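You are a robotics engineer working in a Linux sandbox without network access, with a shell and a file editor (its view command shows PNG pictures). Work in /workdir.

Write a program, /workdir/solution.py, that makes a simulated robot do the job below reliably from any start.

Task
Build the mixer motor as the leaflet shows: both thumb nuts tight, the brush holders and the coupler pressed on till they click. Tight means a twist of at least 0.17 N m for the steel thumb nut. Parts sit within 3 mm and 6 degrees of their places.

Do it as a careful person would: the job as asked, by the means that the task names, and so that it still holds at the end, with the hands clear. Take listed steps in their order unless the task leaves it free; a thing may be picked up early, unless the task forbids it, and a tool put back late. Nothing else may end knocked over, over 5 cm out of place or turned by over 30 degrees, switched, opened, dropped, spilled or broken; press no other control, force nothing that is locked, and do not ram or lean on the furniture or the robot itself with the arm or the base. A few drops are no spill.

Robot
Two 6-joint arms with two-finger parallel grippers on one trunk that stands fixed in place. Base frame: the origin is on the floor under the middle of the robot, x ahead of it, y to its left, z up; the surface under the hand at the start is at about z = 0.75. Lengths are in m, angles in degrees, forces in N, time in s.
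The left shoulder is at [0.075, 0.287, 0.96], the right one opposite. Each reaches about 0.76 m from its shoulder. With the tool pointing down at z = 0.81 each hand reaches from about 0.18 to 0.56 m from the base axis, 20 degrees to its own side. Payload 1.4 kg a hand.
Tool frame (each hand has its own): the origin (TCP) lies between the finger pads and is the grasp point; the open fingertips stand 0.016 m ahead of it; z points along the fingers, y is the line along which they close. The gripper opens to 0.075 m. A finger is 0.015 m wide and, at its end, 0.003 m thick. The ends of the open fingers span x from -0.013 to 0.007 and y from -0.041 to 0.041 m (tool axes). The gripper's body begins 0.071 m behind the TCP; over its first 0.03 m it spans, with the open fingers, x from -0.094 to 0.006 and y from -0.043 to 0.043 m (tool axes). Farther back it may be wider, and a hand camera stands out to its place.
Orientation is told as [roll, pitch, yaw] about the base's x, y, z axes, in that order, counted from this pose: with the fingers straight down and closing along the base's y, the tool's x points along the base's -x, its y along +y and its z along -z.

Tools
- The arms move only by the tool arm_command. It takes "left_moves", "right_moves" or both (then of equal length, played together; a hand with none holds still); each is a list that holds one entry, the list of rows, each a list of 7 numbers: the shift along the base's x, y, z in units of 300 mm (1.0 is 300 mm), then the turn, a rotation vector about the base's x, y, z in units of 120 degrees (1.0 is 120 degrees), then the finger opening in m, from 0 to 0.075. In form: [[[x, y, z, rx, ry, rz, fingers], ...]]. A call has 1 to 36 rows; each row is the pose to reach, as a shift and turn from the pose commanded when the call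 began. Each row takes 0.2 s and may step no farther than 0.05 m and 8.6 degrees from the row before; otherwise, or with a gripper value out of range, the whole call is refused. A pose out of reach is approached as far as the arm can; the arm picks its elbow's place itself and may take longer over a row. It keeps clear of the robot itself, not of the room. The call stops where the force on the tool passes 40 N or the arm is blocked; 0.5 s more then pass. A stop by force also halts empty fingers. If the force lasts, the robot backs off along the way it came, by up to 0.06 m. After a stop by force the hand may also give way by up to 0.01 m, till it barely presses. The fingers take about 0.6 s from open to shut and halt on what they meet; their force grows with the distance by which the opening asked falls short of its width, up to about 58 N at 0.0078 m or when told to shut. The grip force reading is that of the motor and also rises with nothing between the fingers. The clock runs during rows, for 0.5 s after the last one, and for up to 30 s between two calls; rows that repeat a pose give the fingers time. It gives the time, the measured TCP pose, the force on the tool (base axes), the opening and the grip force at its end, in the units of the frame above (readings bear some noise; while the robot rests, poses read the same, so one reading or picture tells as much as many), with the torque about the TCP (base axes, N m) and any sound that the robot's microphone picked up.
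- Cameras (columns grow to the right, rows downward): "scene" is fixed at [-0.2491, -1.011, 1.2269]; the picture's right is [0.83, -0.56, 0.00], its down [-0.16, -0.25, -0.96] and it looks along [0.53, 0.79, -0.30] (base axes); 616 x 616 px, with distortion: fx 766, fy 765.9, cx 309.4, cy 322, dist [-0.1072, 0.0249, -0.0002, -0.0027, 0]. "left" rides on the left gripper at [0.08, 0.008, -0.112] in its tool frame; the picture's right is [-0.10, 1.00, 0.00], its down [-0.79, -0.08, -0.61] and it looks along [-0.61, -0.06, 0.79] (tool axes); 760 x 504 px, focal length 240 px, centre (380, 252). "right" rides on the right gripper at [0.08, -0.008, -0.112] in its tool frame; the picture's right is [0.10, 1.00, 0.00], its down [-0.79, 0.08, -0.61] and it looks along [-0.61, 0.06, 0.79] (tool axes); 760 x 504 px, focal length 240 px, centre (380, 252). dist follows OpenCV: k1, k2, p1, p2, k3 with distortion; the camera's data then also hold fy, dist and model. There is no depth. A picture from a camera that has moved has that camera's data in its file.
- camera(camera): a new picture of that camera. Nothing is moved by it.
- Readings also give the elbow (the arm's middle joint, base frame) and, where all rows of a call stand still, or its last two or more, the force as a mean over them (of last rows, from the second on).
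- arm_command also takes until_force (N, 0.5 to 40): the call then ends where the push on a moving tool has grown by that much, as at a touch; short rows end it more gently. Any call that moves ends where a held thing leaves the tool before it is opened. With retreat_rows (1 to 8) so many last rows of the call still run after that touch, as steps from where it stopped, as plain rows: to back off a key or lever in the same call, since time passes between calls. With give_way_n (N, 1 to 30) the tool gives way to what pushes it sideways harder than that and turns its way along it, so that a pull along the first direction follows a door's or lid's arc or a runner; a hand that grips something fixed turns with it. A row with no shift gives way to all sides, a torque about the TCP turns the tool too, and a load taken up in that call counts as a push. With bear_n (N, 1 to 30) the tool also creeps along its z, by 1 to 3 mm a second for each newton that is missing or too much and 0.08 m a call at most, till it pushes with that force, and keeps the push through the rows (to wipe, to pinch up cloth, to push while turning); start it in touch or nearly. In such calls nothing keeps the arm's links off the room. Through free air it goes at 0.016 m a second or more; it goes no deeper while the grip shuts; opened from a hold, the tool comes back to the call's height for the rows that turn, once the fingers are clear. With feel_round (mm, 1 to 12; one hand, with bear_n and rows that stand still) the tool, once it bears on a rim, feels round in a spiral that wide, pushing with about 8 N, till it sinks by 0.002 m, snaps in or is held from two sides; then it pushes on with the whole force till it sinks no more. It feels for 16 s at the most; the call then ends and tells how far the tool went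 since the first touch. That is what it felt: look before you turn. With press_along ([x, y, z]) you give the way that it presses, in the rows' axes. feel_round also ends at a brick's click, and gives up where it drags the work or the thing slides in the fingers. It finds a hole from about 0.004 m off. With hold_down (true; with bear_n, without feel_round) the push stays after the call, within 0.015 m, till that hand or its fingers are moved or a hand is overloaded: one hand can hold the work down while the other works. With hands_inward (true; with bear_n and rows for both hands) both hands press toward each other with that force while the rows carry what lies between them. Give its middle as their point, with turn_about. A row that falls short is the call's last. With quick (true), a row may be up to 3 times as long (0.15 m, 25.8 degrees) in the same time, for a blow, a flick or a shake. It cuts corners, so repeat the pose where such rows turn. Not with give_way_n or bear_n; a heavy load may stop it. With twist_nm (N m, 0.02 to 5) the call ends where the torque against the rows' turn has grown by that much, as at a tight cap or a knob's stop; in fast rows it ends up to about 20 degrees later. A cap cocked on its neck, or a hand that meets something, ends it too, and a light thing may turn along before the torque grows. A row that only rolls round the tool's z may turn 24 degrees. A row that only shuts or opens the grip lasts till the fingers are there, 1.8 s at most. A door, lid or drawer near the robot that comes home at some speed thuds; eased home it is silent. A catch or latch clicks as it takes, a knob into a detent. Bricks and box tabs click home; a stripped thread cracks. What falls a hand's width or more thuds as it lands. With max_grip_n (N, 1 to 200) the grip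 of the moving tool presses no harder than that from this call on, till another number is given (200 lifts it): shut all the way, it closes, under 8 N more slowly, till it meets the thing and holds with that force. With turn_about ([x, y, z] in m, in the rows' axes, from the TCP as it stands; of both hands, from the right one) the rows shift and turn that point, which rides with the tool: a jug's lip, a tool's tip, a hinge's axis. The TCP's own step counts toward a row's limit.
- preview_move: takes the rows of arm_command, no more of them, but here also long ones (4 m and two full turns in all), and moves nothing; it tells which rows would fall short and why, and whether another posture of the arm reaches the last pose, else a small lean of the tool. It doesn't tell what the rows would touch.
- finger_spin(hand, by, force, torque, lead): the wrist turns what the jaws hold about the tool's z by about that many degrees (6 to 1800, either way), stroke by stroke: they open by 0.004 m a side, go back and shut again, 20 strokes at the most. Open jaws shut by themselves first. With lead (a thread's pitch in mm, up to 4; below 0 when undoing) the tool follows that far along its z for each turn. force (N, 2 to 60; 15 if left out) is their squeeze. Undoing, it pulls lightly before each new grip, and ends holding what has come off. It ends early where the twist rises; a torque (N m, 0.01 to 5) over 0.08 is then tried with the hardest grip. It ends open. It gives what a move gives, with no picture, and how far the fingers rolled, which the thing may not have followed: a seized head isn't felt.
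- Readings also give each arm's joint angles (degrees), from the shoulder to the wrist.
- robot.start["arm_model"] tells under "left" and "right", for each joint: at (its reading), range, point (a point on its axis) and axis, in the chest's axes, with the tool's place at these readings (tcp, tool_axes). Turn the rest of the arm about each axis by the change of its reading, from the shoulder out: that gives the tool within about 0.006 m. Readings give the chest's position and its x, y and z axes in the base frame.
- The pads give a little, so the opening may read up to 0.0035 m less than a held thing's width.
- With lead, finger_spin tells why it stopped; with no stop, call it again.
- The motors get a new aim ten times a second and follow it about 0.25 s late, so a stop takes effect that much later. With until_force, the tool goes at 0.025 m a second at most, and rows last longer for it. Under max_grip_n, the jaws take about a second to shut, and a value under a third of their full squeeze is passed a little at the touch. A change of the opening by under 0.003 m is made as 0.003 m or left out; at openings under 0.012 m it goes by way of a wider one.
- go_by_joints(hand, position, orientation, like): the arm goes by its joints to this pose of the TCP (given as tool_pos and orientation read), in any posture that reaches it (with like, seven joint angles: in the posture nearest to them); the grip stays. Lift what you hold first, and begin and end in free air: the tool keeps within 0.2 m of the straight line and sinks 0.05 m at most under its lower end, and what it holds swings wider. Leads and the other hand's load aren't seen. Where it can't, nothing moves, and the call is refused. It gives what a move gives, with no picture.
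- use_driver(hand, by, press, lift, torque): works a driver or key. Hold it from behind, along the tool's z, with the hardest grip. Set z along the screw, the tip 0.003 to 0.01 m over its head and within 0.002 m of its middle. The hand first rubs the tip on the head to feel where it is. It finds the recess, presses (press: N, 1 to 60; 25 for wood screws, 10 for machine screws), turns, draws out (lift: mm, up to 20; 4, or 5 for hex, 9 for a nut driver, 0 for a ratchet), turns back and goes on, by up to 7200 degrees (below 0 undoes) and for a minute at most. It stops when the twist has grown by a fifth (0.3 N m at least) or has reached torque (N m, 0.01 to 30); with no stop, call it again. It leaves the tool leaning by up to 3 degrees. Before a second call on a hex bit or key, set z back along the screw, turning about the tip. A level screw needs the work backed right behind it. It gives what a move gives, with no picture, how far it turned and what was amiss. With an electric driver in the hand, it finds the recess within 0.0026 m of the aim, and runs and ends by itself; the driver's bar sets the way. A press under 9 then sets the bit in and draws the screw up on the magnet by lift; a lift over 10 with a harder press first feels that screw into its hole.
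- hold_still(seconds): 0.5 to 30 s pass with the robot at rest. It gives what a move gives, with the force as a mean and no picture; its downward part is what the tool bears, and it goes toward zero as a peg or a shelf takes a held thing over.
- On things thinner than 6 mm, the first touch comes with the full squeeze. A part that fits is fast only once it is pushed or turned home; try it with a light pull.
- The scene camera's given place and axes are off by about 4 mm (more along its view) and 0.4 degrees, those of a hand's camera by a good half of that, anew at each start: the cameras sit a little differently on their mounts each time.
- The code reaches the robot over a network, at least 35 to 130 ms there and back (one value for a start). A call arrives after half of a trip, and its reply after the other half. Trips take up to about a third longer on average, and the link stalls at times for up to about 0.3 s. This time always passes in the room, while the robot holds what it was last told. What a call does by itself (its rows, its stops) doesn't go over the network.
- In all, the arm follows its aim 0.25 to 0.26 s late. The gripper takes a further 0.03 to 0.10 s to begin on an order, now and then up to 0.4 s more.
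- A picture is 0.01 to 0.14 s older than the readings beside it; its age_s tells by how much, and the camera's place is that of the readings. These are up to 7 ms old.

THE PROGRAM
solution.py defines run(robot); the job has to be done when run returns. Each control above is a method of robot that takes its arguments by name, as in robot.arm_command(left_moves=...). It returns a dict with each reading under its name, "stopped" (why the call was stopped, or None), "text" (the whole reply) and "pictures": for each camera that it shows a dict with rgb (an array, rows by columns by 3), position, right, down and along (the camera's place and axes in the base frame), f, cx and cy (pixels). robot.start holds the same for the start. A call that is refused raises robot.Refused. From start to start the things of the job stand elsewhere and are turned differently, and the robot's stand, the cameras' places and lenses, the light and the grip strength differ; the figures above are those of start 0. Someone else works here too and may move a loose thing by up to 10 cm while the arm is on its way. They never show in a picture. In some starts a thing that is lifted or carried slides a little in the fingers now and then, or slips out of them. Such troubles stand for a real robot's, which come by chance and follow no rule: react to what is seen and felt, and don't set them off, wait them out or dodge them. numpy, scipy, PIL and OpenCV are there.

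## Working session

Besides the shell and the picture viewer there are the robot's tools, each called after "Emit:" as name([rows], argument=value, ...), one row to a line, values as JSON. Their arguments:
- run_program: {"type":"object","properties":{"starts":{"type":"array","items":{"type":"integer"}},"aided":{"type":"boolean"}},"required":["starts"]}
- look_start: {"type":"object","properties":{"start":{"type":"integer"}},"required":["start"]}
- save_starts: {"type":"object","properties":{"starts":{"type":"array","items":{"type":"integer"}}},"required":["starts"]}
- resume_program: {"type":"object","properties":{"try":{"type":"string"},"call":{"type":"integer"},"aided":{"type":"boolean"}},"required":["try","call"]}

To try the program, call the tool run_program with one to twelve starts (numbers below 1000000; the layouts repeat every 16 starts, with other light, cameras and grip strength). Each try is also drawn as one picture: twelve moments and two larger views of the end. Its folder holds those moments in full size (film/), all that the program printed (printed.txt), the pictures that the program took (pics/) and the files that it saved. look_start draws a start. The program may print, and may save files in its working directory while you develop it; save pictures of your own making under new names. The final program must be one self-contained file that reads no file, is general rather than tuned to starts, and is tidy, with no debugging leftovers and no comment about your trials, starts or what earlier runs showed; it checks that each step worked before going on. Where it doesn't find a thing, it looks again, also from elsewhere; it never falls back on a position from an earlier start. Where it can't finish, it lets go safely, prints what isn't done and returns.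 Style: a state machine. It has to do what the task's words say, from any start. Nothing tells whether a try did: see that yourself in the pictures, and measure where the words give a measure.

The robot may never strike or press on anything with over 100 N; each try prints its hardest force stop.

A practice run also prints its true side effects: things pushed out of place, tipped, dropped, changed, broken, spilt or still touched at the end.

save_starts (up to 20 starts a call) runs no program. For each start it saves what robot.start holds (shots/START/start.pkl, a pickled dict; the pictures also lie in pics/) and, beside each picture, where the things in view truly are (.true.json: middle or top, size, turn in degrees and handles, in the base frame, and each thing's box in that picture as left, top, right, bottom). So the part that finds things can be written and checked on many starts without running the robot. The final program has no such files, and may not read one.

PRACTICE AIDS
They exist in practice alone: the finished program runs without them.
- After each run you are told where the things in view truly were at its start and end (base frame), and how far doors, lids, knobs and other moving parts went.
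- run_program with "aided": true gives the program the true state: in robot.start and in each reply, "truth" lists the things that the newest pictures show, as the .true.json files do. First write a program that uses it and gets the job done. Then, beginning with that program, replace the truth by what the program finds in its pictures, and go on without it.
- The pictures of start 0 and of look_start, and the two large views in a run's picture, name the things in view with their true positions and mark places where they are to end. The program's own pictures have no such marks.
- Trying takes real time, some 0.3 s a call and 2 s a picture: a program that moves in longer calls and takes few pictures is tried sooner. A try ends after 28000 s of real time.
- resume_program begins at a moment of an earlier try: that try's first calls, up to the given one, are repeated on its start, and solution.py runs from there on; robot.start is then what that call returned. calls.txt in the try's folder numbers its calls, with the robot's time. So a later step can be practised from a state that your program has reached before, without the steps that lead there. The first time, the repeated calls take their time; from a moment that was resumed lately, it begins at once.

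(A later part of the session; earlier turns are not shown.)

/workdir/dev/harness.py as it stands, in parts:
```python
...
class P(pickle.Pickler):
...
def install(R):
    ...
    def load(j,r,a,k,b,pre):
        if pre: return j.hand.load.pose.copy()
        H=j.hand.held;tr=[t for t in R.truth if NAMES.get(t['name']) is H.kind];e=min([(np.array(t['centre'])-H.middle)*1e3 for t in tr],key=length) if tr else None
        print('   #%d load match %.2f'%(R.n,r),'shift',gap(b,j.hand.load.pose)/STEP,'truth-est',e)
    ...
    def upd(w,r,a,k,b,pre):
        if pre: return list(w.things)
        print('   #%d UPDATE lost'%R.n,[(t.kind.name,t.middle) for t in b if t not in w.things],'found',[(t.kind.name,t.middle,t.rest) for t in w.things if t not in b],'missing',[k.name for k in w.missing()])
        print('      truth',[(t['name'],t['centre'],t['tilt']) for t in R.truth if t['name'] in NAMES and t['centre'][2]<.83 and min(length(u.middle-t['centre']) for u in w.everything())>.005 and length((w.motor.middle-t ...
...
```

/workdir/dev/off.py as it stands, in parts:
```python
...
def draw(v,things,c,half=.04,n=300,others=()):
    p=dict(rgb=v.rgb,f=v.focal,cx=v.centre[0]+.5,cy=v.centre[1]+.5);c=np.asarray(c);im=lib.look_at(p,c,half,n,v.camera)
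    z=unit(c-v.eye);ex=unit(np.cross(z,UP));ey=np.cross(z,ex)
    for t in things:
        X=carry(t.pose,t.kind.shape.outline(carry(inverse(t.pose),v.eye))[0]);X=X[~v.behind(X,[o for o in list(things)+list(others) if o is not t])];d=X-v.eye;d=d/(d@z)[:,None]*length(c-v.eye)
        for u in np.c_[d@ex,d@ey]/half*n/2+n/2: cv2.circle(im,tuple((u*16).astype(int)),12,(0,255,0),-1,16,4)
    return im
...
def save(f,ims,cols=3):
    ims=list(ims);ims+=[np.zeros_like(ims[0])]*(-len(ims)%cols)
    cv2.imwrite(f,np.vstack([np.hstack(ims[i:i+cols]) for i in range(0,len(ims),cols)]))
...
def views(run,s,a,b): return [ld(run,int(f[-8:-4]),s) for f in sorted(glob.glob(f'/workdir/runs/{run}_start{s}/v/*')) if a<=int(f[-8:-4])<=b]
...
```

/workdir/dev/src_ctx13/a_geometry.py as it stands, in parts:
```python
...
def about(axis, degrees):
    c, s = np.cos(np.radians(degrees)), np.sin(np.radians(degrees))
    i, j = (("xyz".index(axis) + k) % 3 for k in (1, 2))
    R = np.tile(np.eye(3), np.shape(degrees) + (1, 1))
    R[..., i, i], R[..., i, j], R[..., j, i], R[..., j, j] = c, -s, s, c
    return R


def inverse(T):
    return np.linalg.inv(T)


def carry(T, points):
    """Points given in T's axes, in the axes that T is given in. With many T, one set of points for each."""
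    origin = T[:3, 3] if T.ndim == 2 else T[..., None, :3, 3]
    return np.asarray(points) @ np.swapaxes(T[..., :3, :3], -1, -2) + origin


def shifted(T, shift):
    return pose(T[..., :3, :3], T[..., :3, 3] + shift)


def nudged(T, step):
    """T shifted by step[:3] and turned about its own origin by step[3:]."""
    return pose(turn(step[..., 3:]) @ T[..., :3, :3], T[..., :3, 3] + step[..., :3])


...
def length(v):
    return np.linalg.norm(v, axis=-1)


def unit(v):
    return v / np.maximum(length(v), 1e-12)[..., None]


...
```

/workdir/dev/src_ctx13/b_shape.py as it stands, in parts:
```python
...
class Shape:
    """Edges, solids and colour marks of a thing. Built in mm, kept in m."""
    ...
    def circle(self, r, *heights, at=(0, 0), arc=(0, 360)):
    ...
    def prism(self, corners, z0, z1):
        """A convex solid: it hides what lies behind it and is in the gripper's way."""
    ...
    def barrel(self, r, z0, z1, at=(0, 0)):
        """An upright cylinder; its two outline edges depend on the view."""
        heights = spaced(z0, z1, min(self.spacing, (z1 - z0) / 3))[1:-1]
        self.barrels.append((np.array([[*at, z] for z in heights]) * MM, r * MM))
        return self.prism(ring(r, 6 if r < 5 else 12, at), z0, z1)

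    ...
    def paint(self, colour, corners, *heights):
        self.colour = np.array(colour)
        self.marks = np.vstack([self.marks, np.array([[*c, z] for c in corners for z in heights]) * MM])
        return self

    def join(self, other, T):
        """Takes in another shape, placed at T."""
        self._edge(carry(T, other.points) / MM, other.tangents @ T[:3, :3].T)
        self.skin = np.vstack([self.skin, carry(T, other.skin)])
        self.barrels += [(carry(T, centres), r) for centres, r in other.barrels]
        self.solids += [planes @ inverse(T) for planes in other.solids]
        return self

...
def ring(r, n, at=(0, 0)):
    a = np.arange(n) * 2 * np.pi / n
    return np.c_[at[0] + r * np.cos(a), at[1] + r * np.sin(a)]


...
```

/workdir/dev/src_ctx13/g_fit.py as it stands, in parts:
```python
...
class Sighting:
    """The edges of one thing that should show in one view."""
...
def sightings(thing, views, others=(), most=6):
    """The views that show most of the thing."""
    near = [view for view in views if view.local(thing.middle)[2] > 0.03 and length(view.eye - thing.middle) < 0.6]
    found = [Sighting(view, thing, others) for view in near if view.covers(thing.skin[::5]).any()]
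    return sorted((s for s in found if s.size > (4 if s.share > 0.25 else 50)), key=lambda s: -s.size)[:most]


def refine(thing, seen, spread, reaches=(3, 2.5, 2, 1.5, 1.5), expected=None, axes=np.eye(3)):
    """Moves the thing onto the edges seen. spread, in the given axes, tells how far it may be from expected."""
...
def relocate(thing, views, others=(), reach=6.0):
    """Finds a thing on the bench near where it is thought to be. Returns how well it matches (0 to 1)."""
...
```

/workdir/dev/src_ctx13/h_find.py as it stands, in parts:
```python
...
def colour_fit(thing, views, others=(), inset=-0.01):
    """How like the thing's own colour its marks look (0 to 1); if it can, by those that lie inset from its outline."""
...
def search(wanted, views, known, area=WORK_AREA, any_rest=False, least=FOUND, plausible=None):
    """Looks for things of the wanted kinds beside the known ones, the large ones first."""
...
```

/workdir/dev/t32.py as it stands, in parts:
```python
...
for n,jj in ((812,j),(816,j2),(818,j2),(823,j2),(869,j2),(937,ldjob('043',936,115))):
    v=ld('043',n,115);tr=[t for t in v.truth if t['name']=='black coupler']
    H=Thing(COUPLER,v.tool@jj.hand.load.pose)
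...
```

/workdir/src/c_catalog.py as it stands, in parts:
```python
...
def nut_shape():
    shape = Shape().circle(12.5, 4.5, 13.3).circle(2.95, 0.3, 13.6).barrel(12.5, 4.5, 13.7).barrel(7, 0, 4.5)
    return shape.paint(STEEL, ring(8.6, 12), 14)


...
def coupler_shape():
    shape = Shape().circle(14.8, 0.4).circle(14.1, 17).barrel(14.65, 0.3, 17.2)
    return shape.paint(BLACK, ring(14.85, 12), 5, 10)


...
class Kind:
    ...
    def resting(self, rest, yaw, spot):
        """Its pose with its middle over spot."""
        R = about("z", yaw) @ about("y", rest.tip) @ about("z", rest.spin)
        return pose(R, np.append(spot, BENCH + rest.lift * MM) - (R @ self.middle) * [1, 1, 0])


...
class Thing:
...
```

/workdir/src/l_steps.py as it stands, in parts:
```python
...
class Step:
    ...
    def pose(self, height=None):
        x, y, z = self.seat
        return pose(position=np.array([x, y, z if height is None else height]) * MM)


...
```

```bash
cd /workdir; for d in runs/044_*; do echo "## $d"; grep -h "FLIPTEST\|Setback\|left the tool" $d/out.txt | sed 's/np.float64//g' | cut -c1-220; done
```

```text
## runs/044_start116
FLIPTEST coupler truly (90,0) axis [-0.52  0.85 -0.  ] found [('coupler', (90,15), array([ 0.5 , -0.86, -0.  ]), (0.0008747782499721965))]
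FLIPTEST coupler truly (90,0) axis [0.01 1.   0.  ] found [('coupler', (90,15), array([ 0.02, -1.  , -0.  ]), (0.0007591882088661789))]
Setback the coupler is not where it was put
Setback the thumb nut is not where it was put
Setback the right hand fell short
## runs/044_start117
FLIPTEST coupler truly (90,0) axis [-0.01  1.   -0.  ] found [('coupler', (90,15), array([-0.09,  1.  ,  0.  ]), (0.0009964775549946658))]
FLIPTEST coupler truly (180,0) axis [ 0. -0. -1.] found [('coupler', (180,18), array([-0.,  0., -1.]), (0.0015709229036830678))]
FLIPTEST thumb nut truly (90,0) axis [ 0.01 -1.   -0.  ] found []
FLIPTEST thumb nut truly (90,0) axis [ 0.44 -0.9  -0.  ] found [('thumb nut', (90,26.5), array([-0.65,  0.76, -0.  ]), (0.23677928776121177))]
FLIPTEST thumb nut truly (180,0) axis [-0.  0. -1.] found [('thumb nut', (180,14), array([ 0., -0., -1.]), (0.00047035971248590697))]
FLIPTEST thumb nut truly (90,0) axis [ 0.05  1.   -0.  ] found [('thumb nut', (90,12.5), array([-0.04,  1.  , -0.  ]), (0.005273623048051126))]
Setback the thumb nut is not where it was put
## runs/044_start118
FLIPTEST coupler truly (90,0) axis [-0.01 -1.    0.  ] found [('coupler', (90,15), array([-0.01, -1.  ,  0.  ]), (0.0005898365711889494))]
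FLIPTEST thumb nut truly (90,0) axis [ 0.48  0.88 -0.  ] found [('thumb nut', (180,14), array([ 0., -0., -1.]), (0.13831453885777387))]
FLIPTEST thumb nut truly (180,0) axis [-0.  0. -1.] found [('thumb nut', (180,14), array([ 0.,  0., -1.]), (0.0015099446602724216))]
## runs/044_start119
FLIPTEST coupler truly (90,0) axis [-0.52  0.85 -0.  ] found [('coupler', (90,15), array([-0.51,  0.86,  0.  ]), (0.0016638761237386549))]
FLIPTEST coupler truly (180,0) axis [ 0.  0. -1.] found [('coupler', (180,18), array([-0.,  0., -1.]), (0.0014654695965829875))]
FLIPTEST thumb nut truly (90,0) axis [-0.53  0.85  0.  ] found [('thumb nut', (90,12.5), array([-0.52,  0.86, -0.  ]), (0.0036626026524872145))]
FLIPTEST thumb nut truly (180,0) axis [-0. -0. -1.] found [('thumb nut', (180,14), array([ 0.,  0., -1.]), (0.0016795915890889454))]
   #232 arm_command {} stopped in row 19 (left hand): the held thing left the tool; the commanded pose is now the measured one ['stopped in row 19 (left hand): the held thing left the tool; the commanded pose is now the 
Setback the left hand was stopped: stopped in row 19 (left hand): the held thing left the tool; the commanded pose is now the measured one
## runs/044_start120
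FLIPTEST coupler truly (90,0) axis [ 0.51  0.86 -0.  ] found [('coupler', (90,15), array([-0.51, -0.86,  0.  ]), (0.005005288168402054))]
FLIPTEST coupler truly (180,0) axis [-0.  0. -1.] found [('coupler', (180,18), array([-0., -0., -1.]), (0.0010367648632506959))]
FLIPTEST thumb nut truly (90,0) axis [-0.03 -1.   -0.  ] found [('thumb nut', (90,26.5), array([-0.74,  0.67, -0.  ]), (0.17424515697511658))]
FLIPTEST thumb nut truly (180,0) axis [ 0. -0. -1.] found [('thumb nut', (180,14), array([ 0., -0., -1.]), (0.0009162373312095569))]
FLIPTEST thumb nut truly (90,0) axis [0.05 1.   0.  ] found []
FLIPTEST thumb nut truly (180,0) axis [ 0.  0. -1.] found [('thumb nut', (180,14), array([ 0.,  0., -1.]), (0.00020388606006980847))]
## runs/044_start121
FLIPTEST coupler truly (90,0) axis [-0.02  1.    0.  ] found [('coupler', (90,15), array([ 0.01, -1.  ,  0.  ]), (0.003074488215195007))]
FLIPTEST coupler truly (180,0) axis [ 0. -0. -1.] found [('coupler', (180,18), array([ 0.,  0., -1.]), (0.002464488130629254))]
FLIPTEST thumb nut truly (90,0) axis [ 0.88 -0.47 -0.  ] found []
FLIPTEST thumb nut truly (180,0) axis [-0. -0. -1.] found [('thumb nut', (180,14), array([-0., -0., -1.]), (0.0020402023473989105))]
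FLIPTEST thumb nut truly (90,0) axis [ 0.86 -0.51 -0.  ] found []
FLIPTEST thumb nut truly (180,0) axis [-0.  0. -1.] found [('thumb nut', (180,14), array([-0.,  0., -1.]), (0.0010494339571441658))]
```

```bash
cd /workdir/dev; cat > t35.py <<'E'
from off import *
def flips():
    for d in sorted(glob.glob('/workdir/runs/044_start*')):
        s=int(d.split('start')[-1])
        for n0,n1,k,T,tip in pickle.load(open(d+'/flips.pkl','rb')):
            kind=KINDS[k];rest=next(r for r in kind.rests if r.tip==tip)
            yield s,n0,n1,Thing(kind,T,rest)
if __name__=='__main__':
    ims=[]
    for s,n0,n1,t in flips():
        if t.kind is not NUT or t.rest.tip!=int(sys.argv[1]): continue
        V=views('044',s,n0-2,n0+11)[:6]
        tr=min((x for x in V[0].truth if x['name']=='steel thumb nut'),key=lambda x:length(t.middle-x['centre']));print(s,n0,tr['tilt'],tr['centre'],t.middle*1e3)
        row=[draw(v,[t] if i==0 else [],t.middle,.024,200)[...,::-1].copy() for i,v in enumerate(V[:1]+V)];row+=[row[0]*0]*(7-len(row));ims+=row
    save('/workdir/dev/a.png',ims[:42],7)
E
python3 t35.py 90
```

```text
117 127 90 [0.529, -0.249, 0.763] [ 527.9  -251.65  762.34]
117 204 90 [0.386, -0.067, 0.762] [388.1  -70.44 762.45]
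117 264 175 [0.493, 0.297, 0.76] [453.06 381.82 762.61]
118 98 90 [0.372, -0.145, 0.763] [ 374.52 -142.28  762.33]
119 132 90 [0.323, 0.244, 0.763] [320.59 247.09 762.52]
120 126 90 [0.312, -0.037, 0.763] [312.13 -37.78 761.74]
120 184 175 [0.378, 0.404, 0.758] [328.13 393.24 762.63]
121 129 90 [0.362, -0.132, 0.762] [ 366.04 -133.69  762.51]
121 245 0 [0.604, -0.237, 0.757] [ 366.36 -133.13  762.66]
```

View /workdir/dev/a.png

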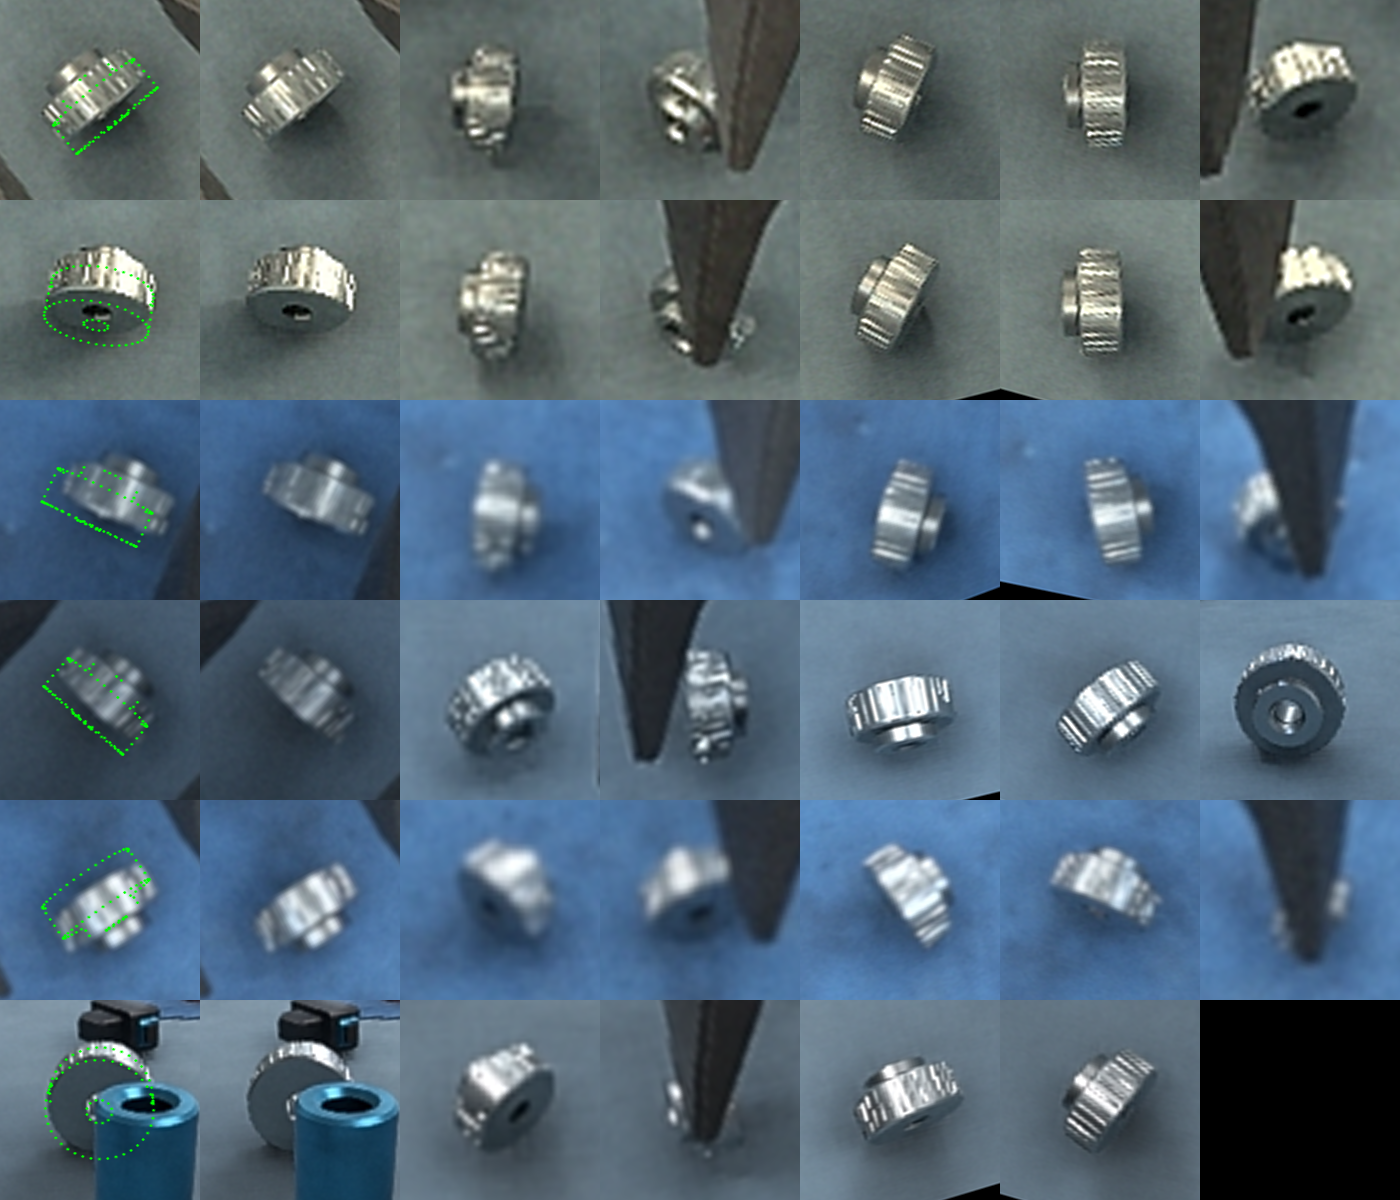

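```bash
cd /workdir/dev; cat > t36.py <<'E'
from t35 import *
import re
def sets():
    out=[]
    for s,n0,n1,t in flips():
        V=views('044',s,n0+1,n0+11)[:5];name={NUT:'steel thumb nut',COUPLER:'black coupler'}[t.kind]
        c=[x for v in V for x in v.truth if x['name']==name and length(t.middle-x['centre'])<.012]
        if c: t.pose=shifted(t.pose,np.array(c[0]['centre'])-t.middle)
        if c and abs(c[0]['tilt']-t.rest.tip)>20: continue
        t.pose=t.settled;out.append(('044_%d_%d'%(s,n0),V,t))
    for run,s,n,k in (('031',64,1172,COUPLER),('031',71,1201,COUPLER),('043',113,845,COUPLER),('043',114,768,COUPLER),('026',37,316,COUPLER),
                      ('043',112,499,NUT),('043',114,466,NUT),('043',115,498,NUT),('041',110,579,NUT),('037',81,420,NUT),('037',82,257,NUT),('037',83,627,NUT),('031',71,818,NUT),('031',64,767,NUT)):
        l=[l for l in open('/workdir/runs/%s_start%d/out.txt'%(run,s)) if '#%d UPDATE'%n in l][0];mid=np.array([float(x) for x in re.search(r"found.*'%s', array\(\[([^\]]+)"%k.name,l)[1].split(',')])
        V=views(run,s,n-10,n)[-5:];c=[x for v in V for x in v.truth if NAMES.get(x['name']) is k and length(mid-x['centre'])<.02][0]
        out.append(('%s_%d_%d'%(run,s,n),V,Thing(k,k.resting(UPRIGHT,0,c['centre'][:2]),UPRIGHT)))
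    return out
def flipped(t):
    rest=next(r for r in t.kind.rests if r.tip==180-t.rest.tip);u=Thing(t.kind,t.pose@pose(about('y',180),2*t.kind.middle),rest);u.pose=u.settled;return u
def setshape(k,sh): k.shape=sh
def nut2(rim=True):
    s=Shape().circle(12.5,5,13.5).circle(2.95,.3,13.6).barrel(12.5,5,13.7).barrel(7,0,5).circle(6.8,.3)
    s.paint(STEEL,ring(8.6,12),14)
    return s.paint(STEEL,ring(12.6,12),9) if rim else s
def cpl2(top=16,r=14.7,seam=False):
    s=Shape().circle(14.8,.4).circle(r,top).barrel(14.75,.3,top).circle(4.3,.3)
    if seam: s.circle(14.85,10)
    return s.paint(BLACK,ring(14.85,12),5,10)
if __name__=='__main__':
    S=sets();variants={NUT:[nut_shape(),nut2(False),nut2()],COUPLER:[coupler_shape(),cpl2(),cpl2(15.5),cpl2(16,14.7,True)]}
    for tag,V,t in sorted(S,key=lambda x:(x[2].kind.name,x[2].rest.tip)):
        line=''
        for sh in variants[t.kind]:
            t.kind.shape=sh;a=replace(t);b=flipped(t);ma=relocate(a,V,[],3);mb=relocate(b,V,[],6);line+=' | %.2f %.2f c%.2f'%(ma,mb,colour_fit(a,[s.view for s in sightings(a,V)]))
        print('%-14s'%tag,t.kind.name[:5],'%3d'%t.rest.tip,line)
E
python3 t36.py
```

```text
031_64_1172    coupl   0  | 0.64 0.60 c0.66 | 0.56 0.46 c0.65 | 0.57 0.46 c0.65 | 0.43 0.31 c0.66
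031_71_1201    coupl   0  | 0.68 0.55 c0.73 | 0.55 0.43 c0.69 | 0.55 0.43 c0.77 | 0.47 0.36 c0.71
043_113_845    coupl   0  | 0.72 0.46 c0.87 | 0.49 0.34 c0.82 | 0.47 0.34 c0.81 | 0.43 0.29 c0.80
043_114_768    coupl   0  | 0.60 0.62 c0.85 | 0.62 0.45 c0.83 | 0.63 0.46 c0.84 | 0.48 0.38 c0.89
026_37_316     coupl   0  | 0.47 0.35 c0.81 | 0.35 0.27 c0.84 | 0.41 0.29 c0.84 | 0.32 0.20 c0.84
044_116_73     coupl  90  | 0.41 0.41 c0.59 | 0.32 0.32 c0.72 | 0.32 0.32 c0.70 | 0.27 0.27 c0.72
044_116_102    coupl  90  | 0.39 0.39 c0.67 | 0.36 0.36 c0.83 | 0.37 0.37 c0.81 | 0.30 0.30 c0.82
044_117_71     coupl  90  | 0.34 0.34 c0.71 | 0.21 0.21 c0.76 | 0.21 0.21 c0.71 | 0.19 0.19 c0.74
044_118_70     coupl  90  | 0.32 0.32 c0.86 | 0.24 0.24 c0.86 | 0.24 0.24 c0.91 | 0.21 0.21 c0.86
044_119_70     coupl  90  | 0.30 0.30 c0.76 | 0.28 0.28 c0.80 | 0.31 0.31 c0.79 | 0.25 0.25 c0.79
044_120_69     coupl  90  | 0.49 0.49 c0.77 | 0.48 0.48 c0.86 | 0.48 0.48 c0.87 | 0.40 0.40 c0.86
044_121_69     coupl  90  | 0.36 0.36 c0.71 | 0.29 0.29 c0.64 | 0.26 0.26 c0.63 | 0.25 0.25 c0.64
044_117_99     coupl 180  | 0.68 0.40 c0.75 | 0.58 0.59 c0.74 | 0.61 0.59 c0.74 | 0.50 0.45 c0.73
044_119_102    coupl 180  | 0.59 0.44 c0.71 | 0.63 0.65 c0.70 | 0.62 0.63 c0.68 | 0.52 0.51 c0.68
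044_120_97     coupl 180  | 0.60 0.43 c0.83 | 0.67 0.72 c0.77 | 0.66 0.68 c0.79 | 0.54 0.60 c0.84
044_121_100    coupl 180  | 0.54 0.40 c0.53 | 0.44 0.50 c0.62 | 0.47 0.54 c0.61 | 0.39 0.45 c0.60
043_112_499    thumb   0  | 0.43 0.40 c0.94 | 0.42 0.30 c0.94 | 0.42 0.30 c0.94
043_114_466    thumb   0  | 0.61 0.37 c0.92 | 0.60 0.23 c0.92 | 0.60 0.23 c0.92
043_115_498    thumb   0  | 0.39 0.39 c0.93 | 0.39 0.28 c0.93 | 0.39 0.28 c0.94
041_110_579    thumb   0  | 0.42 0.35 c0.90 | 0.40 0.25 c0.90 | 0.40 0.25 c0.92
037_81_420     thumb   0  | 0.34 0.21 c0.92 | 0.35 0.12 c0.92 | 0.35 0.12 c0.92
037_82_257     thumb   0  | 0.51 0.34 c0.95 | 0.51 0.25 c0.95 | 0.51 0.25 c0.94
037_83_627     thumb   0  | 0.71 0.44 c0.93 | 0.70 0.27 c0.93 | 0.70 0.27 c0.93
031_71_818     thumb   0  | 0.46 0.37 c0.96 | 0.44 0.27 c0.96 | 0.44 0.27 c0.95
031_64_767     thumb   0  | 0.61 0.52 c0.84 | 0.61 0.38 c0.84 | 0.61 0.38 c0.81
044_117_127    thumb  90  | 0.28 0.24 c0.58 | 0.25 0.25 c0.63 | 0.25 0.25 c0.71
044_117_204    thumb  90  | 0.26 0.42 c0.76 | 0.16 0.30 c0.63 | 0.16 0.30 c0.69
044_117_264    thumb  90  | 0.27 0.27 c0.35 | 0.21 0.21 c0.41 | 0.21 0.21 c0.41
044_118_98     thumb  90  | 0.37 0.37 c0.27 | 0.30 0.30 c0.25 | 0.30 0.30 c0.44
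044_119_132    thumb  90  | 0.36 0.36 c0.96 | 0.27 0.27 c0.95 | 0.27 0.27 c0.96
044_120_126    thumb  90  | 0.17 0.36 c0.80 | 0.17 0.26 c0.68 | 0.17 0.26 c0.70
044_120_184    thumb  90  | 0.43 0.43 c0.43 | 0.34 0.34 c0.39 | 0.34 0.34 c0.52
044_121_129    thumb  90  | 0.34 0.38 c0.31 | 0.28 0.29 c0.33 | 0.28 0.29 c0.64
044_121_245    thumb  90  | 0.39 0.39 c0.36 | 0.34 0.34 c0.37 | 0.34 0.34 c0.70
044_117_233    thumb 180  | 0.44 0.29 c0.50 | 0.37 0.28 c0.50 | 0.37 0.28 c0.45
044_118_126    thumb 180  | 0.49 0.27 c0.50 | 0.50 0.24 c0.50 | 0.50 0.24 c0.63
044_119_214    thumb 180  | 0.34 0.19 c0.27 | 0.36 0.21 c0.29 | 0.36 0.21 c0.58
044_120_155    thumb 180  | 0.60 0.28 c0.50 | 0.54 0.27 c0.50 | 0.54 0.27 c0.36
044_120_261    thumb 180  | 0.59 0.23 c0.50 | 0.54 0.24 c0.50 | 0.54 0.24 c0.36
044_121_217    thumb 180  | 0.51 0.35 c0.50 | 0.44 0.32 c0.50 | 0.44 0.32 c0.61
044_121_324    thumb 180  | 0.52 0.27 c0.50 | 0.46 0.27 c0.50 | 0.46 0.27 c0.76
```

```bash
cd /workdir/dev; cat dims.py | head -40; cat > t37.py <<'E'
from t36 import *
S=sets();ims=[]
for tag,V,t in S:
    if tag in('044_120_69','044_119_70','044_120_184','044_121_245','044_120_155','043_114_768'):
        relocate(t,V,[],3)
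        for s in sightings(t,V)[:3]:
            u=replace(t);refine(u,[s],np.array([2,2,2,.1,.1,3]));
            for th in ([],[u]):
                im=draw(s.view,th,u.middle,.02,250);ims.append(np.clip(255*(im/255.)**.7,0,255).astype(np.uint8)[...,::-1])
save('/workdir/dev/a.png',ims,6)
E
python3 t37.py
```

```text
# dimension fitting on ground-truth cameras, things pinned to the bench
from off import *
def gt_sets():
    out=[]
    for s in STARTS:
        L,V,cal,spots,TT=survey(s);G=pickle.load(open(f'../runs/008_start{s}/gt.pkl','rb'));V=[mkview(l,cal) for l in L if l['cam']!='scene']
        for v,c in zip(V,G['cams']): v.camera=c
        out.append(([v for v,c in zip(V,G['cnt']) if c>40],TT))
    return out
def instances(sets,kind):
    I=[]
    for W,TT in sets:
        for t in TT:
            if t.kind is kind:
                u=Thing(kind,t.pose.copy(),t.rest);u.pose=u.settled;oth=[o for o in TT if o is not t];I.append((u,[s.view for s in sightings(u,W,oth,8)],oth,np.array([20,20,.15,.1,.1,5.])))
    return I
def fit_dims(build,par,I,free=None,psig=1.5):
    free=free or list(par);p0=dict(par);nf=len(free);start=[i[0].pose.copy() for i in I]
    for reach in(3,2.5,2,1.5,1.5,1.5):
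        sh=build(par);K=Kind('x',sh,10);dsh=[build({**par,k:par[k]+1e-3}) for k in free];H=np.eye(nf)/psig**2;g=np.array([(p0[k]-par[k])/psig**2 for k in free]);st=[];ms=[]
        for (u,W,oth,spread),T0 in zip(I,start):
            u.kind=K;N=nf+6+3*len(W);Hi=np.zeros((N,N));gi=np.zeros(N);Hi[nf:,nf:]=np.diag(np.r_[spread**-2.,[1/.35**2]*3*len(W)]);gi[nf:nf+6]=gap(u.pose,T0)/STEP/spread**2
            for j,v in enumerate(W):
                s=Sighting(v,u,oth)
                if s.size<3: continue
                eye=carry(inverse(u.pose),v.eye);keep=Shape.outline.__globals__['hidden'];Shape.outline.__globals__['hidden']=lambda e,p,so:np.zeros(len(p),bool)
                P=sh.outline(eye)[0];idx=cKDTree(P).query(s.points)[1];D=[d.outline(eye)[0] for d in dsh];Shape.outline.__globals__['hidden']=keep
                miss,clear=s.misses(u.pose,reach);X=carry(u.pose,s.points);G=(s.across[:,None]@v.slopes(X))[:,0];J=np.zeros((len(X),N))
                for i,Q in enumerate(D):
                    if len(Q)==len(P): J[:,i]=(((Q[idx]-P[idx])@u.pose[:3,:3].T)*G).sum(1)*1e3
                J[:,nf:nf+6]=np.c_[G,np.cross(X-u.pose[:3,3],G)]*STEP;J[:,nf+6+3*j:nf+9+3*j]=G*MM;w=s.weights*clear/(1+(miss/(.3*reach))**2)
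                Hi+=J.T@(J*w[:,None]);gi+=J.T@(w*miss);ms.append(s.match(u.pose)/s.size)
            S=np.linalg.solve(Hi[nf:,nf:],np.c_[Hi[nf:,:nf],gi[nf:]]);H+=Hi[:nf,:nf]-Hi[:nf,nf:]@S[:,:-1];g=g+gi[:nf]-Hi[:nf,nf:]@S[:,-1];st.append(S)
        d=np.linalg.solve(H,g)
        for k,x in zip(free,d): par[k]+=x
        for i,S in zip(I,st): i[0].pose=nudged(i[0].pose,(S[:6,-1]-S[:6,:-1]@d)*STEP)
    print(' '.join(f'{k}={par[k]:.2f}({s:.2f})' for k,s in zip(free,np.sqrt(np.diag(np.linalg.inv(H))))),'| match %.2f'%np.mean(ms))
```

View /workdir/dev/a.png

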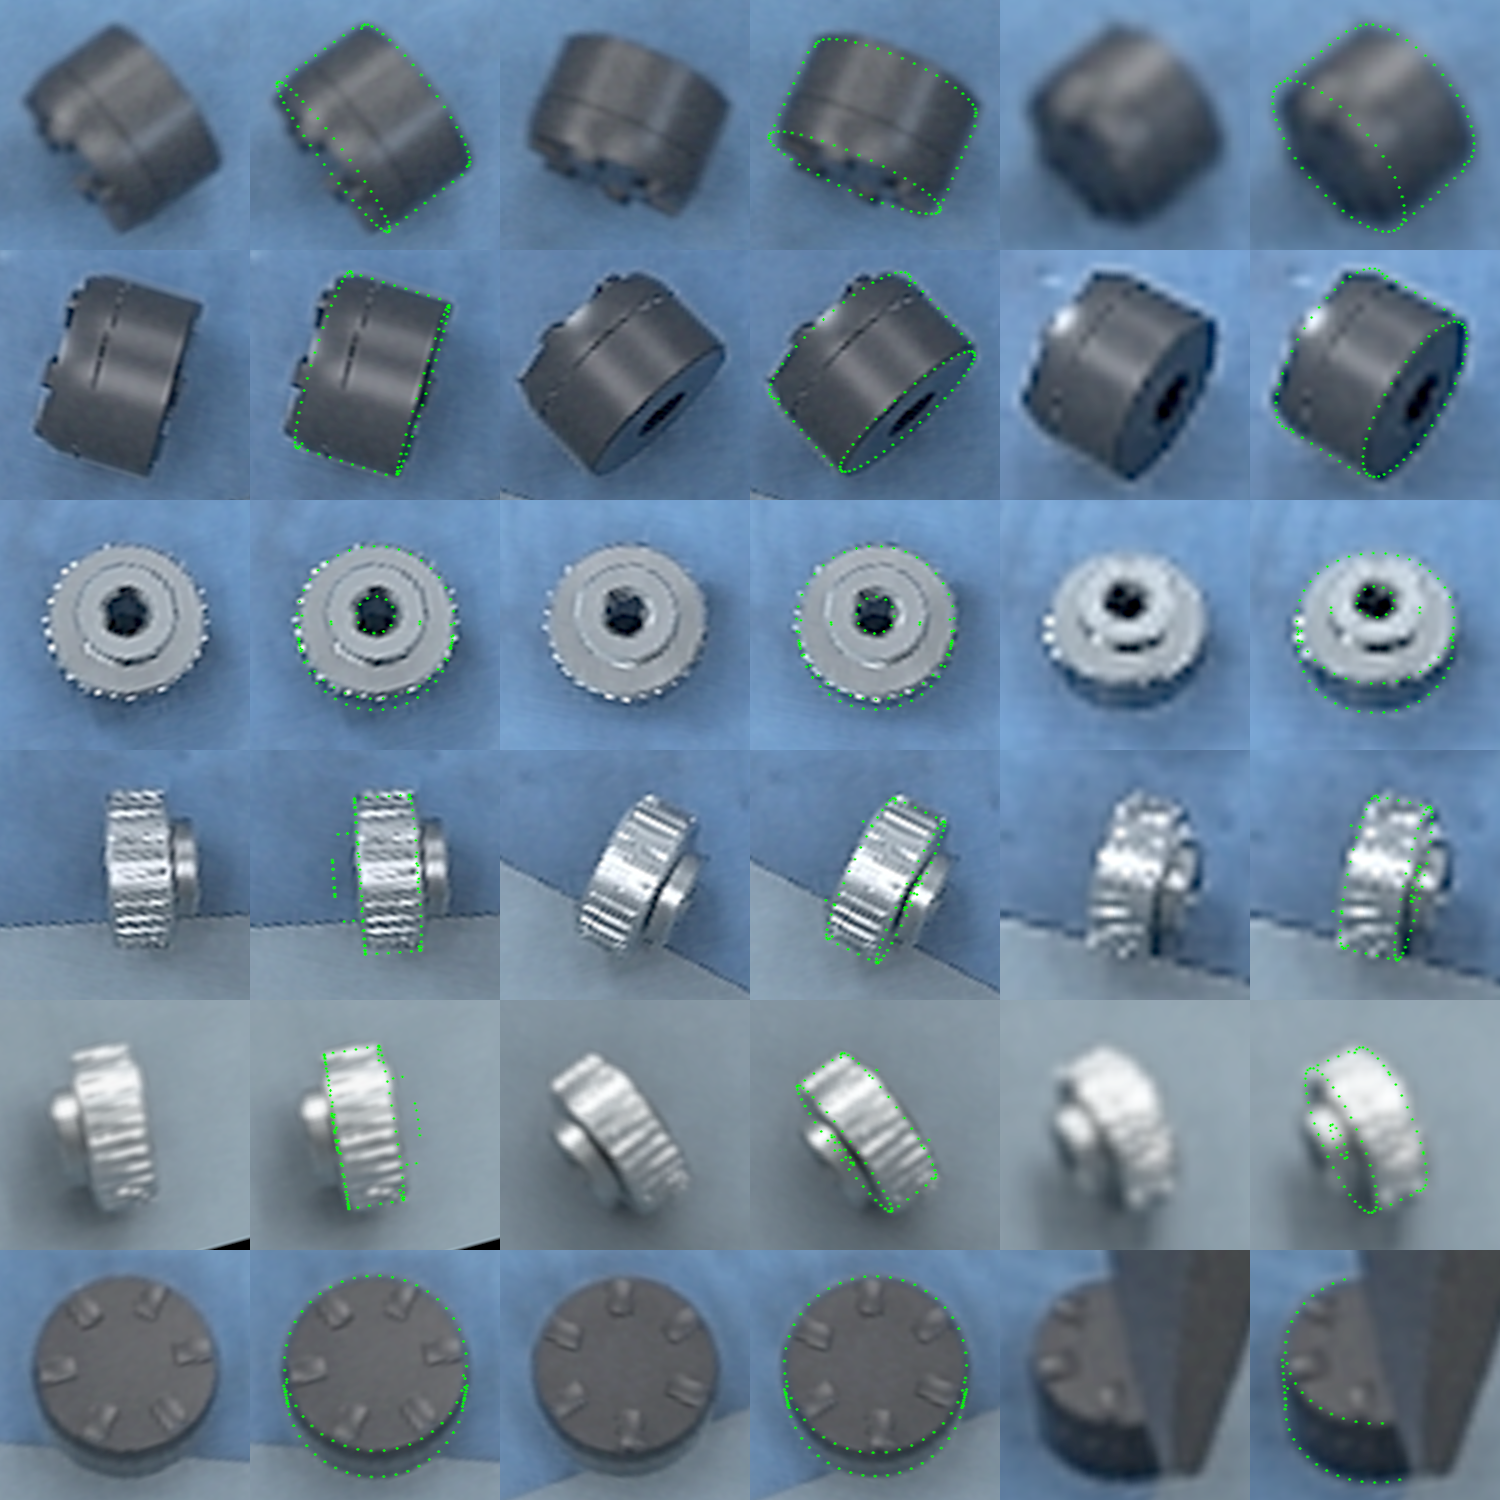

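```bash
cd /workdir/dev; python3 - <<'E'
s=open('t36.py').read()
s=s.replace("t.pose=t.settled;out","t.pose=t.settled\n        if t.rest.on_side: t=flipped(t)\n        out")
s=s.replace("u.pose=u.settled;return u","u.pose=u.settled\n    if t.rest.on_side: u.pose=nudged(u.pose,np.array([0,0,0,0,0,np.pi]));u.pose=shifted(u.pose,t.middle-u.middle)\n    return u")
s=s.replace("variants={NUT:[nut_shape(),nut2(False),nut2()],COUPLER:[coupler_shape(),cpl2(),cpl2(15.5),cpl2(16,14.7,True)]}","variants={NUT:[nut_shape(),nut2(),nut3()],COUPLER:[coupler_shape(),coupler_shape().circle(4.3,.3)]}")
s=s.replace("def cpl2","def nut3(): return nut_shape().circle(6.8,.3).paint(STEEL,ring(12.6,12),9)\ndef cpl2")
s=s.replace("        print('%-14s'","""        r={NUT:6.8,COUPLER:4.3}[t.kind];line+=' || tell %s  vs flipped %s'%(tell(a,V,r),tell(b,V,r))
        print('%-14s'""")
s=s.replace("if __name__","""def tell(t,V,r):
    out=[];R=Kind('ring',Shape().circle(r,.3).prism(ring(r,8),.3,3),1)
    for s in sightings(t,V):
        u=replace(t);refine(u,[s],AS_SEEN);e=unit(carry(inverse(u.pose),s.view.eye))
        if e[2]>-.3: continue
        ringt=Thing(R,u.pose);q=Sighting(s.view,ringt)
        if q.size>2: out.append('%.2f/%d'%(refine(ringt,[q],np.array([.5,.5,.5,.1,.1,.1]),(2,1.5)),q.size))
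    return ' '.join(out)
if __name__""")
open('t36.py','w').write(s)
E
python3 t36.py
```

```text
031_64_1172    coupl   0  | 0.64 0.60 c0.66 | 0.64 0.50 c0.66 || tell   vs flipped 0.01/14 -0.02/14 -0.07/8 -0.22/8
031_71_1201    coupl   0  | 0.68 0.55 c0.73 | 0.68 0.46 c0.73 || tell   vs flipped 0.00/14 -0.07/9 -0.07/8 -0.23/7
043_113_845    coupl   0  | 0.72 0.46 c0.87 | 0.72 0.37 c0.87 || tell   vs flipped -0.06/13 -0.01/12 -0.14/8 -0.12/7 -0.16/8
043_114_768    coupl   0  | 0.60 0.62 c0.85 | 0.60 0.53 c0.85 || tell   vs flipped -0.01/14 0.00/14 -0.05/2 -0.06/2
026_37_316     coupl   0  | 0.47 0.35 c0.81 | 0.47 0.29 c0.81 || tell   vs flipped 0.01/13 -0.05/9 -0.17/9 -0.01/7 0.02/6
044_116_73     coupl  90  | 0.37 0.41 c0.70 | 0.36 0.40 c0.71 || tell 0.58/7  vs flipped 0.04/4
044_116_102    coupl  90  | 0.35 0.39 c0.82 | 0.38 0.37 c0.82 || tell 0.41/6  vs flipped 
044_117_71     coupl  90  | 0.27 0.34 c0.71 | 0.35 0.30 c0.71 || tell 0.84/4  vs flipped -0.14/7
044_118_70     coupl  90  | 0.34 0.32 c0.88 | 0.32 0.31 c0.89 || tell 0.35/7  vs flipped -0.11/2
044_119_70     coupl  90  | 0.33 0.30 c0.68 | 0.32 0.32 c0.67 || tell   vs flipped -0.02/6 -0.02/7
044_120_69     coupl  90  | 0.53 0.49 c0.85 | 0.51 0.48 c0.86 || tell 0.81/6  vs flipped 
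044_121_69     coupl  90  | 0.33 0.36 c0.58 | 0.31 0.33 c0.58 || tell 0.93/3  vs flipped -0.07/6
044_117_99     coupl 180  | 0.68 0.40 c0.75 | 0.65 0.40 c0.71 || tell 0.78/14 0.88/14 0.26/8 0.29/8  vs flipped 
044_119_102    coupl 180  | 0.59 0.44 c0.71 | 0.56 0.44 c0.65 || tell 0.81/14 0.60/14 0.67/8 0.70/8  vs flipped 
044_120_97     coupl 180  | 0.60 0.43 c0.83 | 0.63 0.43 c0.83 || tell 0.84/14 0.77/14 0.90/8 0.88/8  vs flipped 
044_121_100    coupl 180  | 0.54 0.40 c0.53 | 0.55 0.40 c0.53 || tell 0.80/14 0.85/14 0.36/8 0.38/8  vs flipped 
043_112_499    thumb   0  | 0.43 0.40 c0.94 | 0.42 0.30 c0.94 | 0.43 0.32 c0.94 || tell   vs flipped -0.00/21 0.01/21 -0.26/12 -0.17/4
043_114_466    thumb   0  | 0.61 0.37 c0.92 | 0.60 0.23 c0.92 | 0.61 0.27 c0.92 || tell   vs flipped -0.06/19 -0.06/18 -0.24/11 -0.24/11
043_115_498    thumb   0  | 0.39 0.39 c0.93 | 0.39 0.28 c0.94 | 0.39 0.29 c0.94 || tell   vs flipped 0.02/20 0.01/21 -0.27/12 -0.24/9 -0.27/8
041_110_579    thumb   0  | 0.42 0.35 c0.90 | 0.40 0.25 c0.92 | 0.42 0.26 c0.92 || tell   vs flipped 0.01/20 -0.01/15 -0.25/13 -0.05/11 -0.20/12
037_81_420     thumb   0  | 0.34 0.21 c0.92 | 0.35 0.12 c0.92 | 0.34 0.16 c0.92 || tell   vs flipped -0.08/20 -0.10/16 -0.19/12 0.12/10 0.39/3
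037_82_257     thumb   0  | 0.51 0.34 c0.95 | 0.51 0.25 c0.94 | 0.51 0.26 c0.94 || tell   vs flipped 0.01/21 -0.10/13 -0.24/7 -0.01/8
037_83_627     thumb   0  | 0.71 0.44 c0.93 | 0.70 0.27 c0.93 | 0.71 0.33 c0.92 || tell   vs flipped -0.13/14 -0.11/14 -0.20/14
031_71_818     thumb   0  | 0.46 0.37 c0.96 | 0.44 0.27 c0.95 | 0.46 0.29 c0.95 || tell   vs flipped -0.01/21 -0.01/21 -0.27/12 -0.23/12
031_64_767     thumb   0  | 0.61 0.52 c0.84 | 0.61 0.38 c0.81 | 0.61 0.39 c0.82 || tell   vs flipped -0.00/20 0.01/21 -0.16/10
044_117_127    thumb  90  | 0.32 0.24 c0.39 | 0.27 0.25 c0.50 | 0.28 0.23 c0.52 || tell 0.19/10  vs flipped 0.34/10
044_117_204    thumb  90  | 0.45 0.42 c0.38 | 0.43 0.30 c0.57 | 0.48 0.36 c0.55 || tell 0.41/3  vs flipped 0.35/10
044_117_264    thumb  90  | 0.32 0.27 c0.45 | 0.29 0.21 c0.53 | 0.35 0.21 c0.49 || tell   vs flipped 0.22/10
044_118_98     thumb  90  | 0.39 0.37 c0.74 | 0.31 0.30 c0.82 | 0.36 0.33 c0.81 || tell 0.02/21 0.22/10  vs flipped 
044_119_132    thumb  90  | 0.38 0.36 c0.10 | 0.35 0.27 c0.16 | 0.34 0.30 c0.14 || tell   vs flipped 0.08/9 0.24/9
044_120_126    thumb  90  | 0.41 0.36 c0.21 | 0.40 0.26 c0.27 | 0.40 0.30 c0.26 || tell   vs flipped 0.20/10
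044_120_184    thumb  90  | 0.45 0.43 c0.42 | 0.41 0.34 c0.45 | 0.45 0.26 c0.48 || tell   vs flipped 0.52/9
044_121_129    thumb  90  | 0.37 0.38 c0.79 | 0.33 0.29 c0.85 | 0.36 0.33 c0.83 || tell -0.14/2  vs flipped 
044_121_245    thumb  90  | 0.42 0.39 c0.87 | 0.33 0.34 c0.89 | 0.41 0.34 c0.88 || tell   vs flipped 
044_117_233    thumb 180  | 0.44 0.29 c0.50 | 0.37 0.28 c0.45 | 0.36 0.29 c0.43 || tell 0.09/21 0.15/21 0.08/12 0.25/11  vs flipped 
044_118_126    thumb 180  | 0.49 0.27 c0.50 | 0.50 0.24 c0.63 | 0.51 0.27 c0.53 || tell 0.35/21 0.43/21 0.29/12  vs flipped 
044_119_214    thumb 180  | 0.34 0.19 c0.27 | 0.36 0.21 c0.58 | 0.48 0.19 c0.61 || tell 0.40/21 0.47/21 0.34/10  vs flipped 
044_120_155    thumb 180  | 0.60 0.28 c0.50 | 0.54 0.27 c0.36 | 0.52 0.28 c0.24 || tell 0.35/20 0.21/21 0.46/12 0.12/8  vs flipped 
044_120_261    thumb 180  | 0.59 0.23 c0.50 | 0.54 0.24 c0.36 | 0.53 0.23 c0.26 || tell 0.22/20 0.19/20 0.38/12 0.29/8  vs flipped 
044_121_217    thumb 180  | 0.51 0.35 c0.50 | 0.44 0.32 c0.61 | 0.45 0.35 c0.55 || tell 0.36/21 0.21/21 0.20/12 0.45/7  vs flipped 
044_121_324    thumb 180  | 0.52 0.27 c0.50 | 0.46 0.27 c0.76 | 0.47 0.27 c0.65 || tell 0.50/21 0.26/21 0.22/12 0.03/7  vs flipped 
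```

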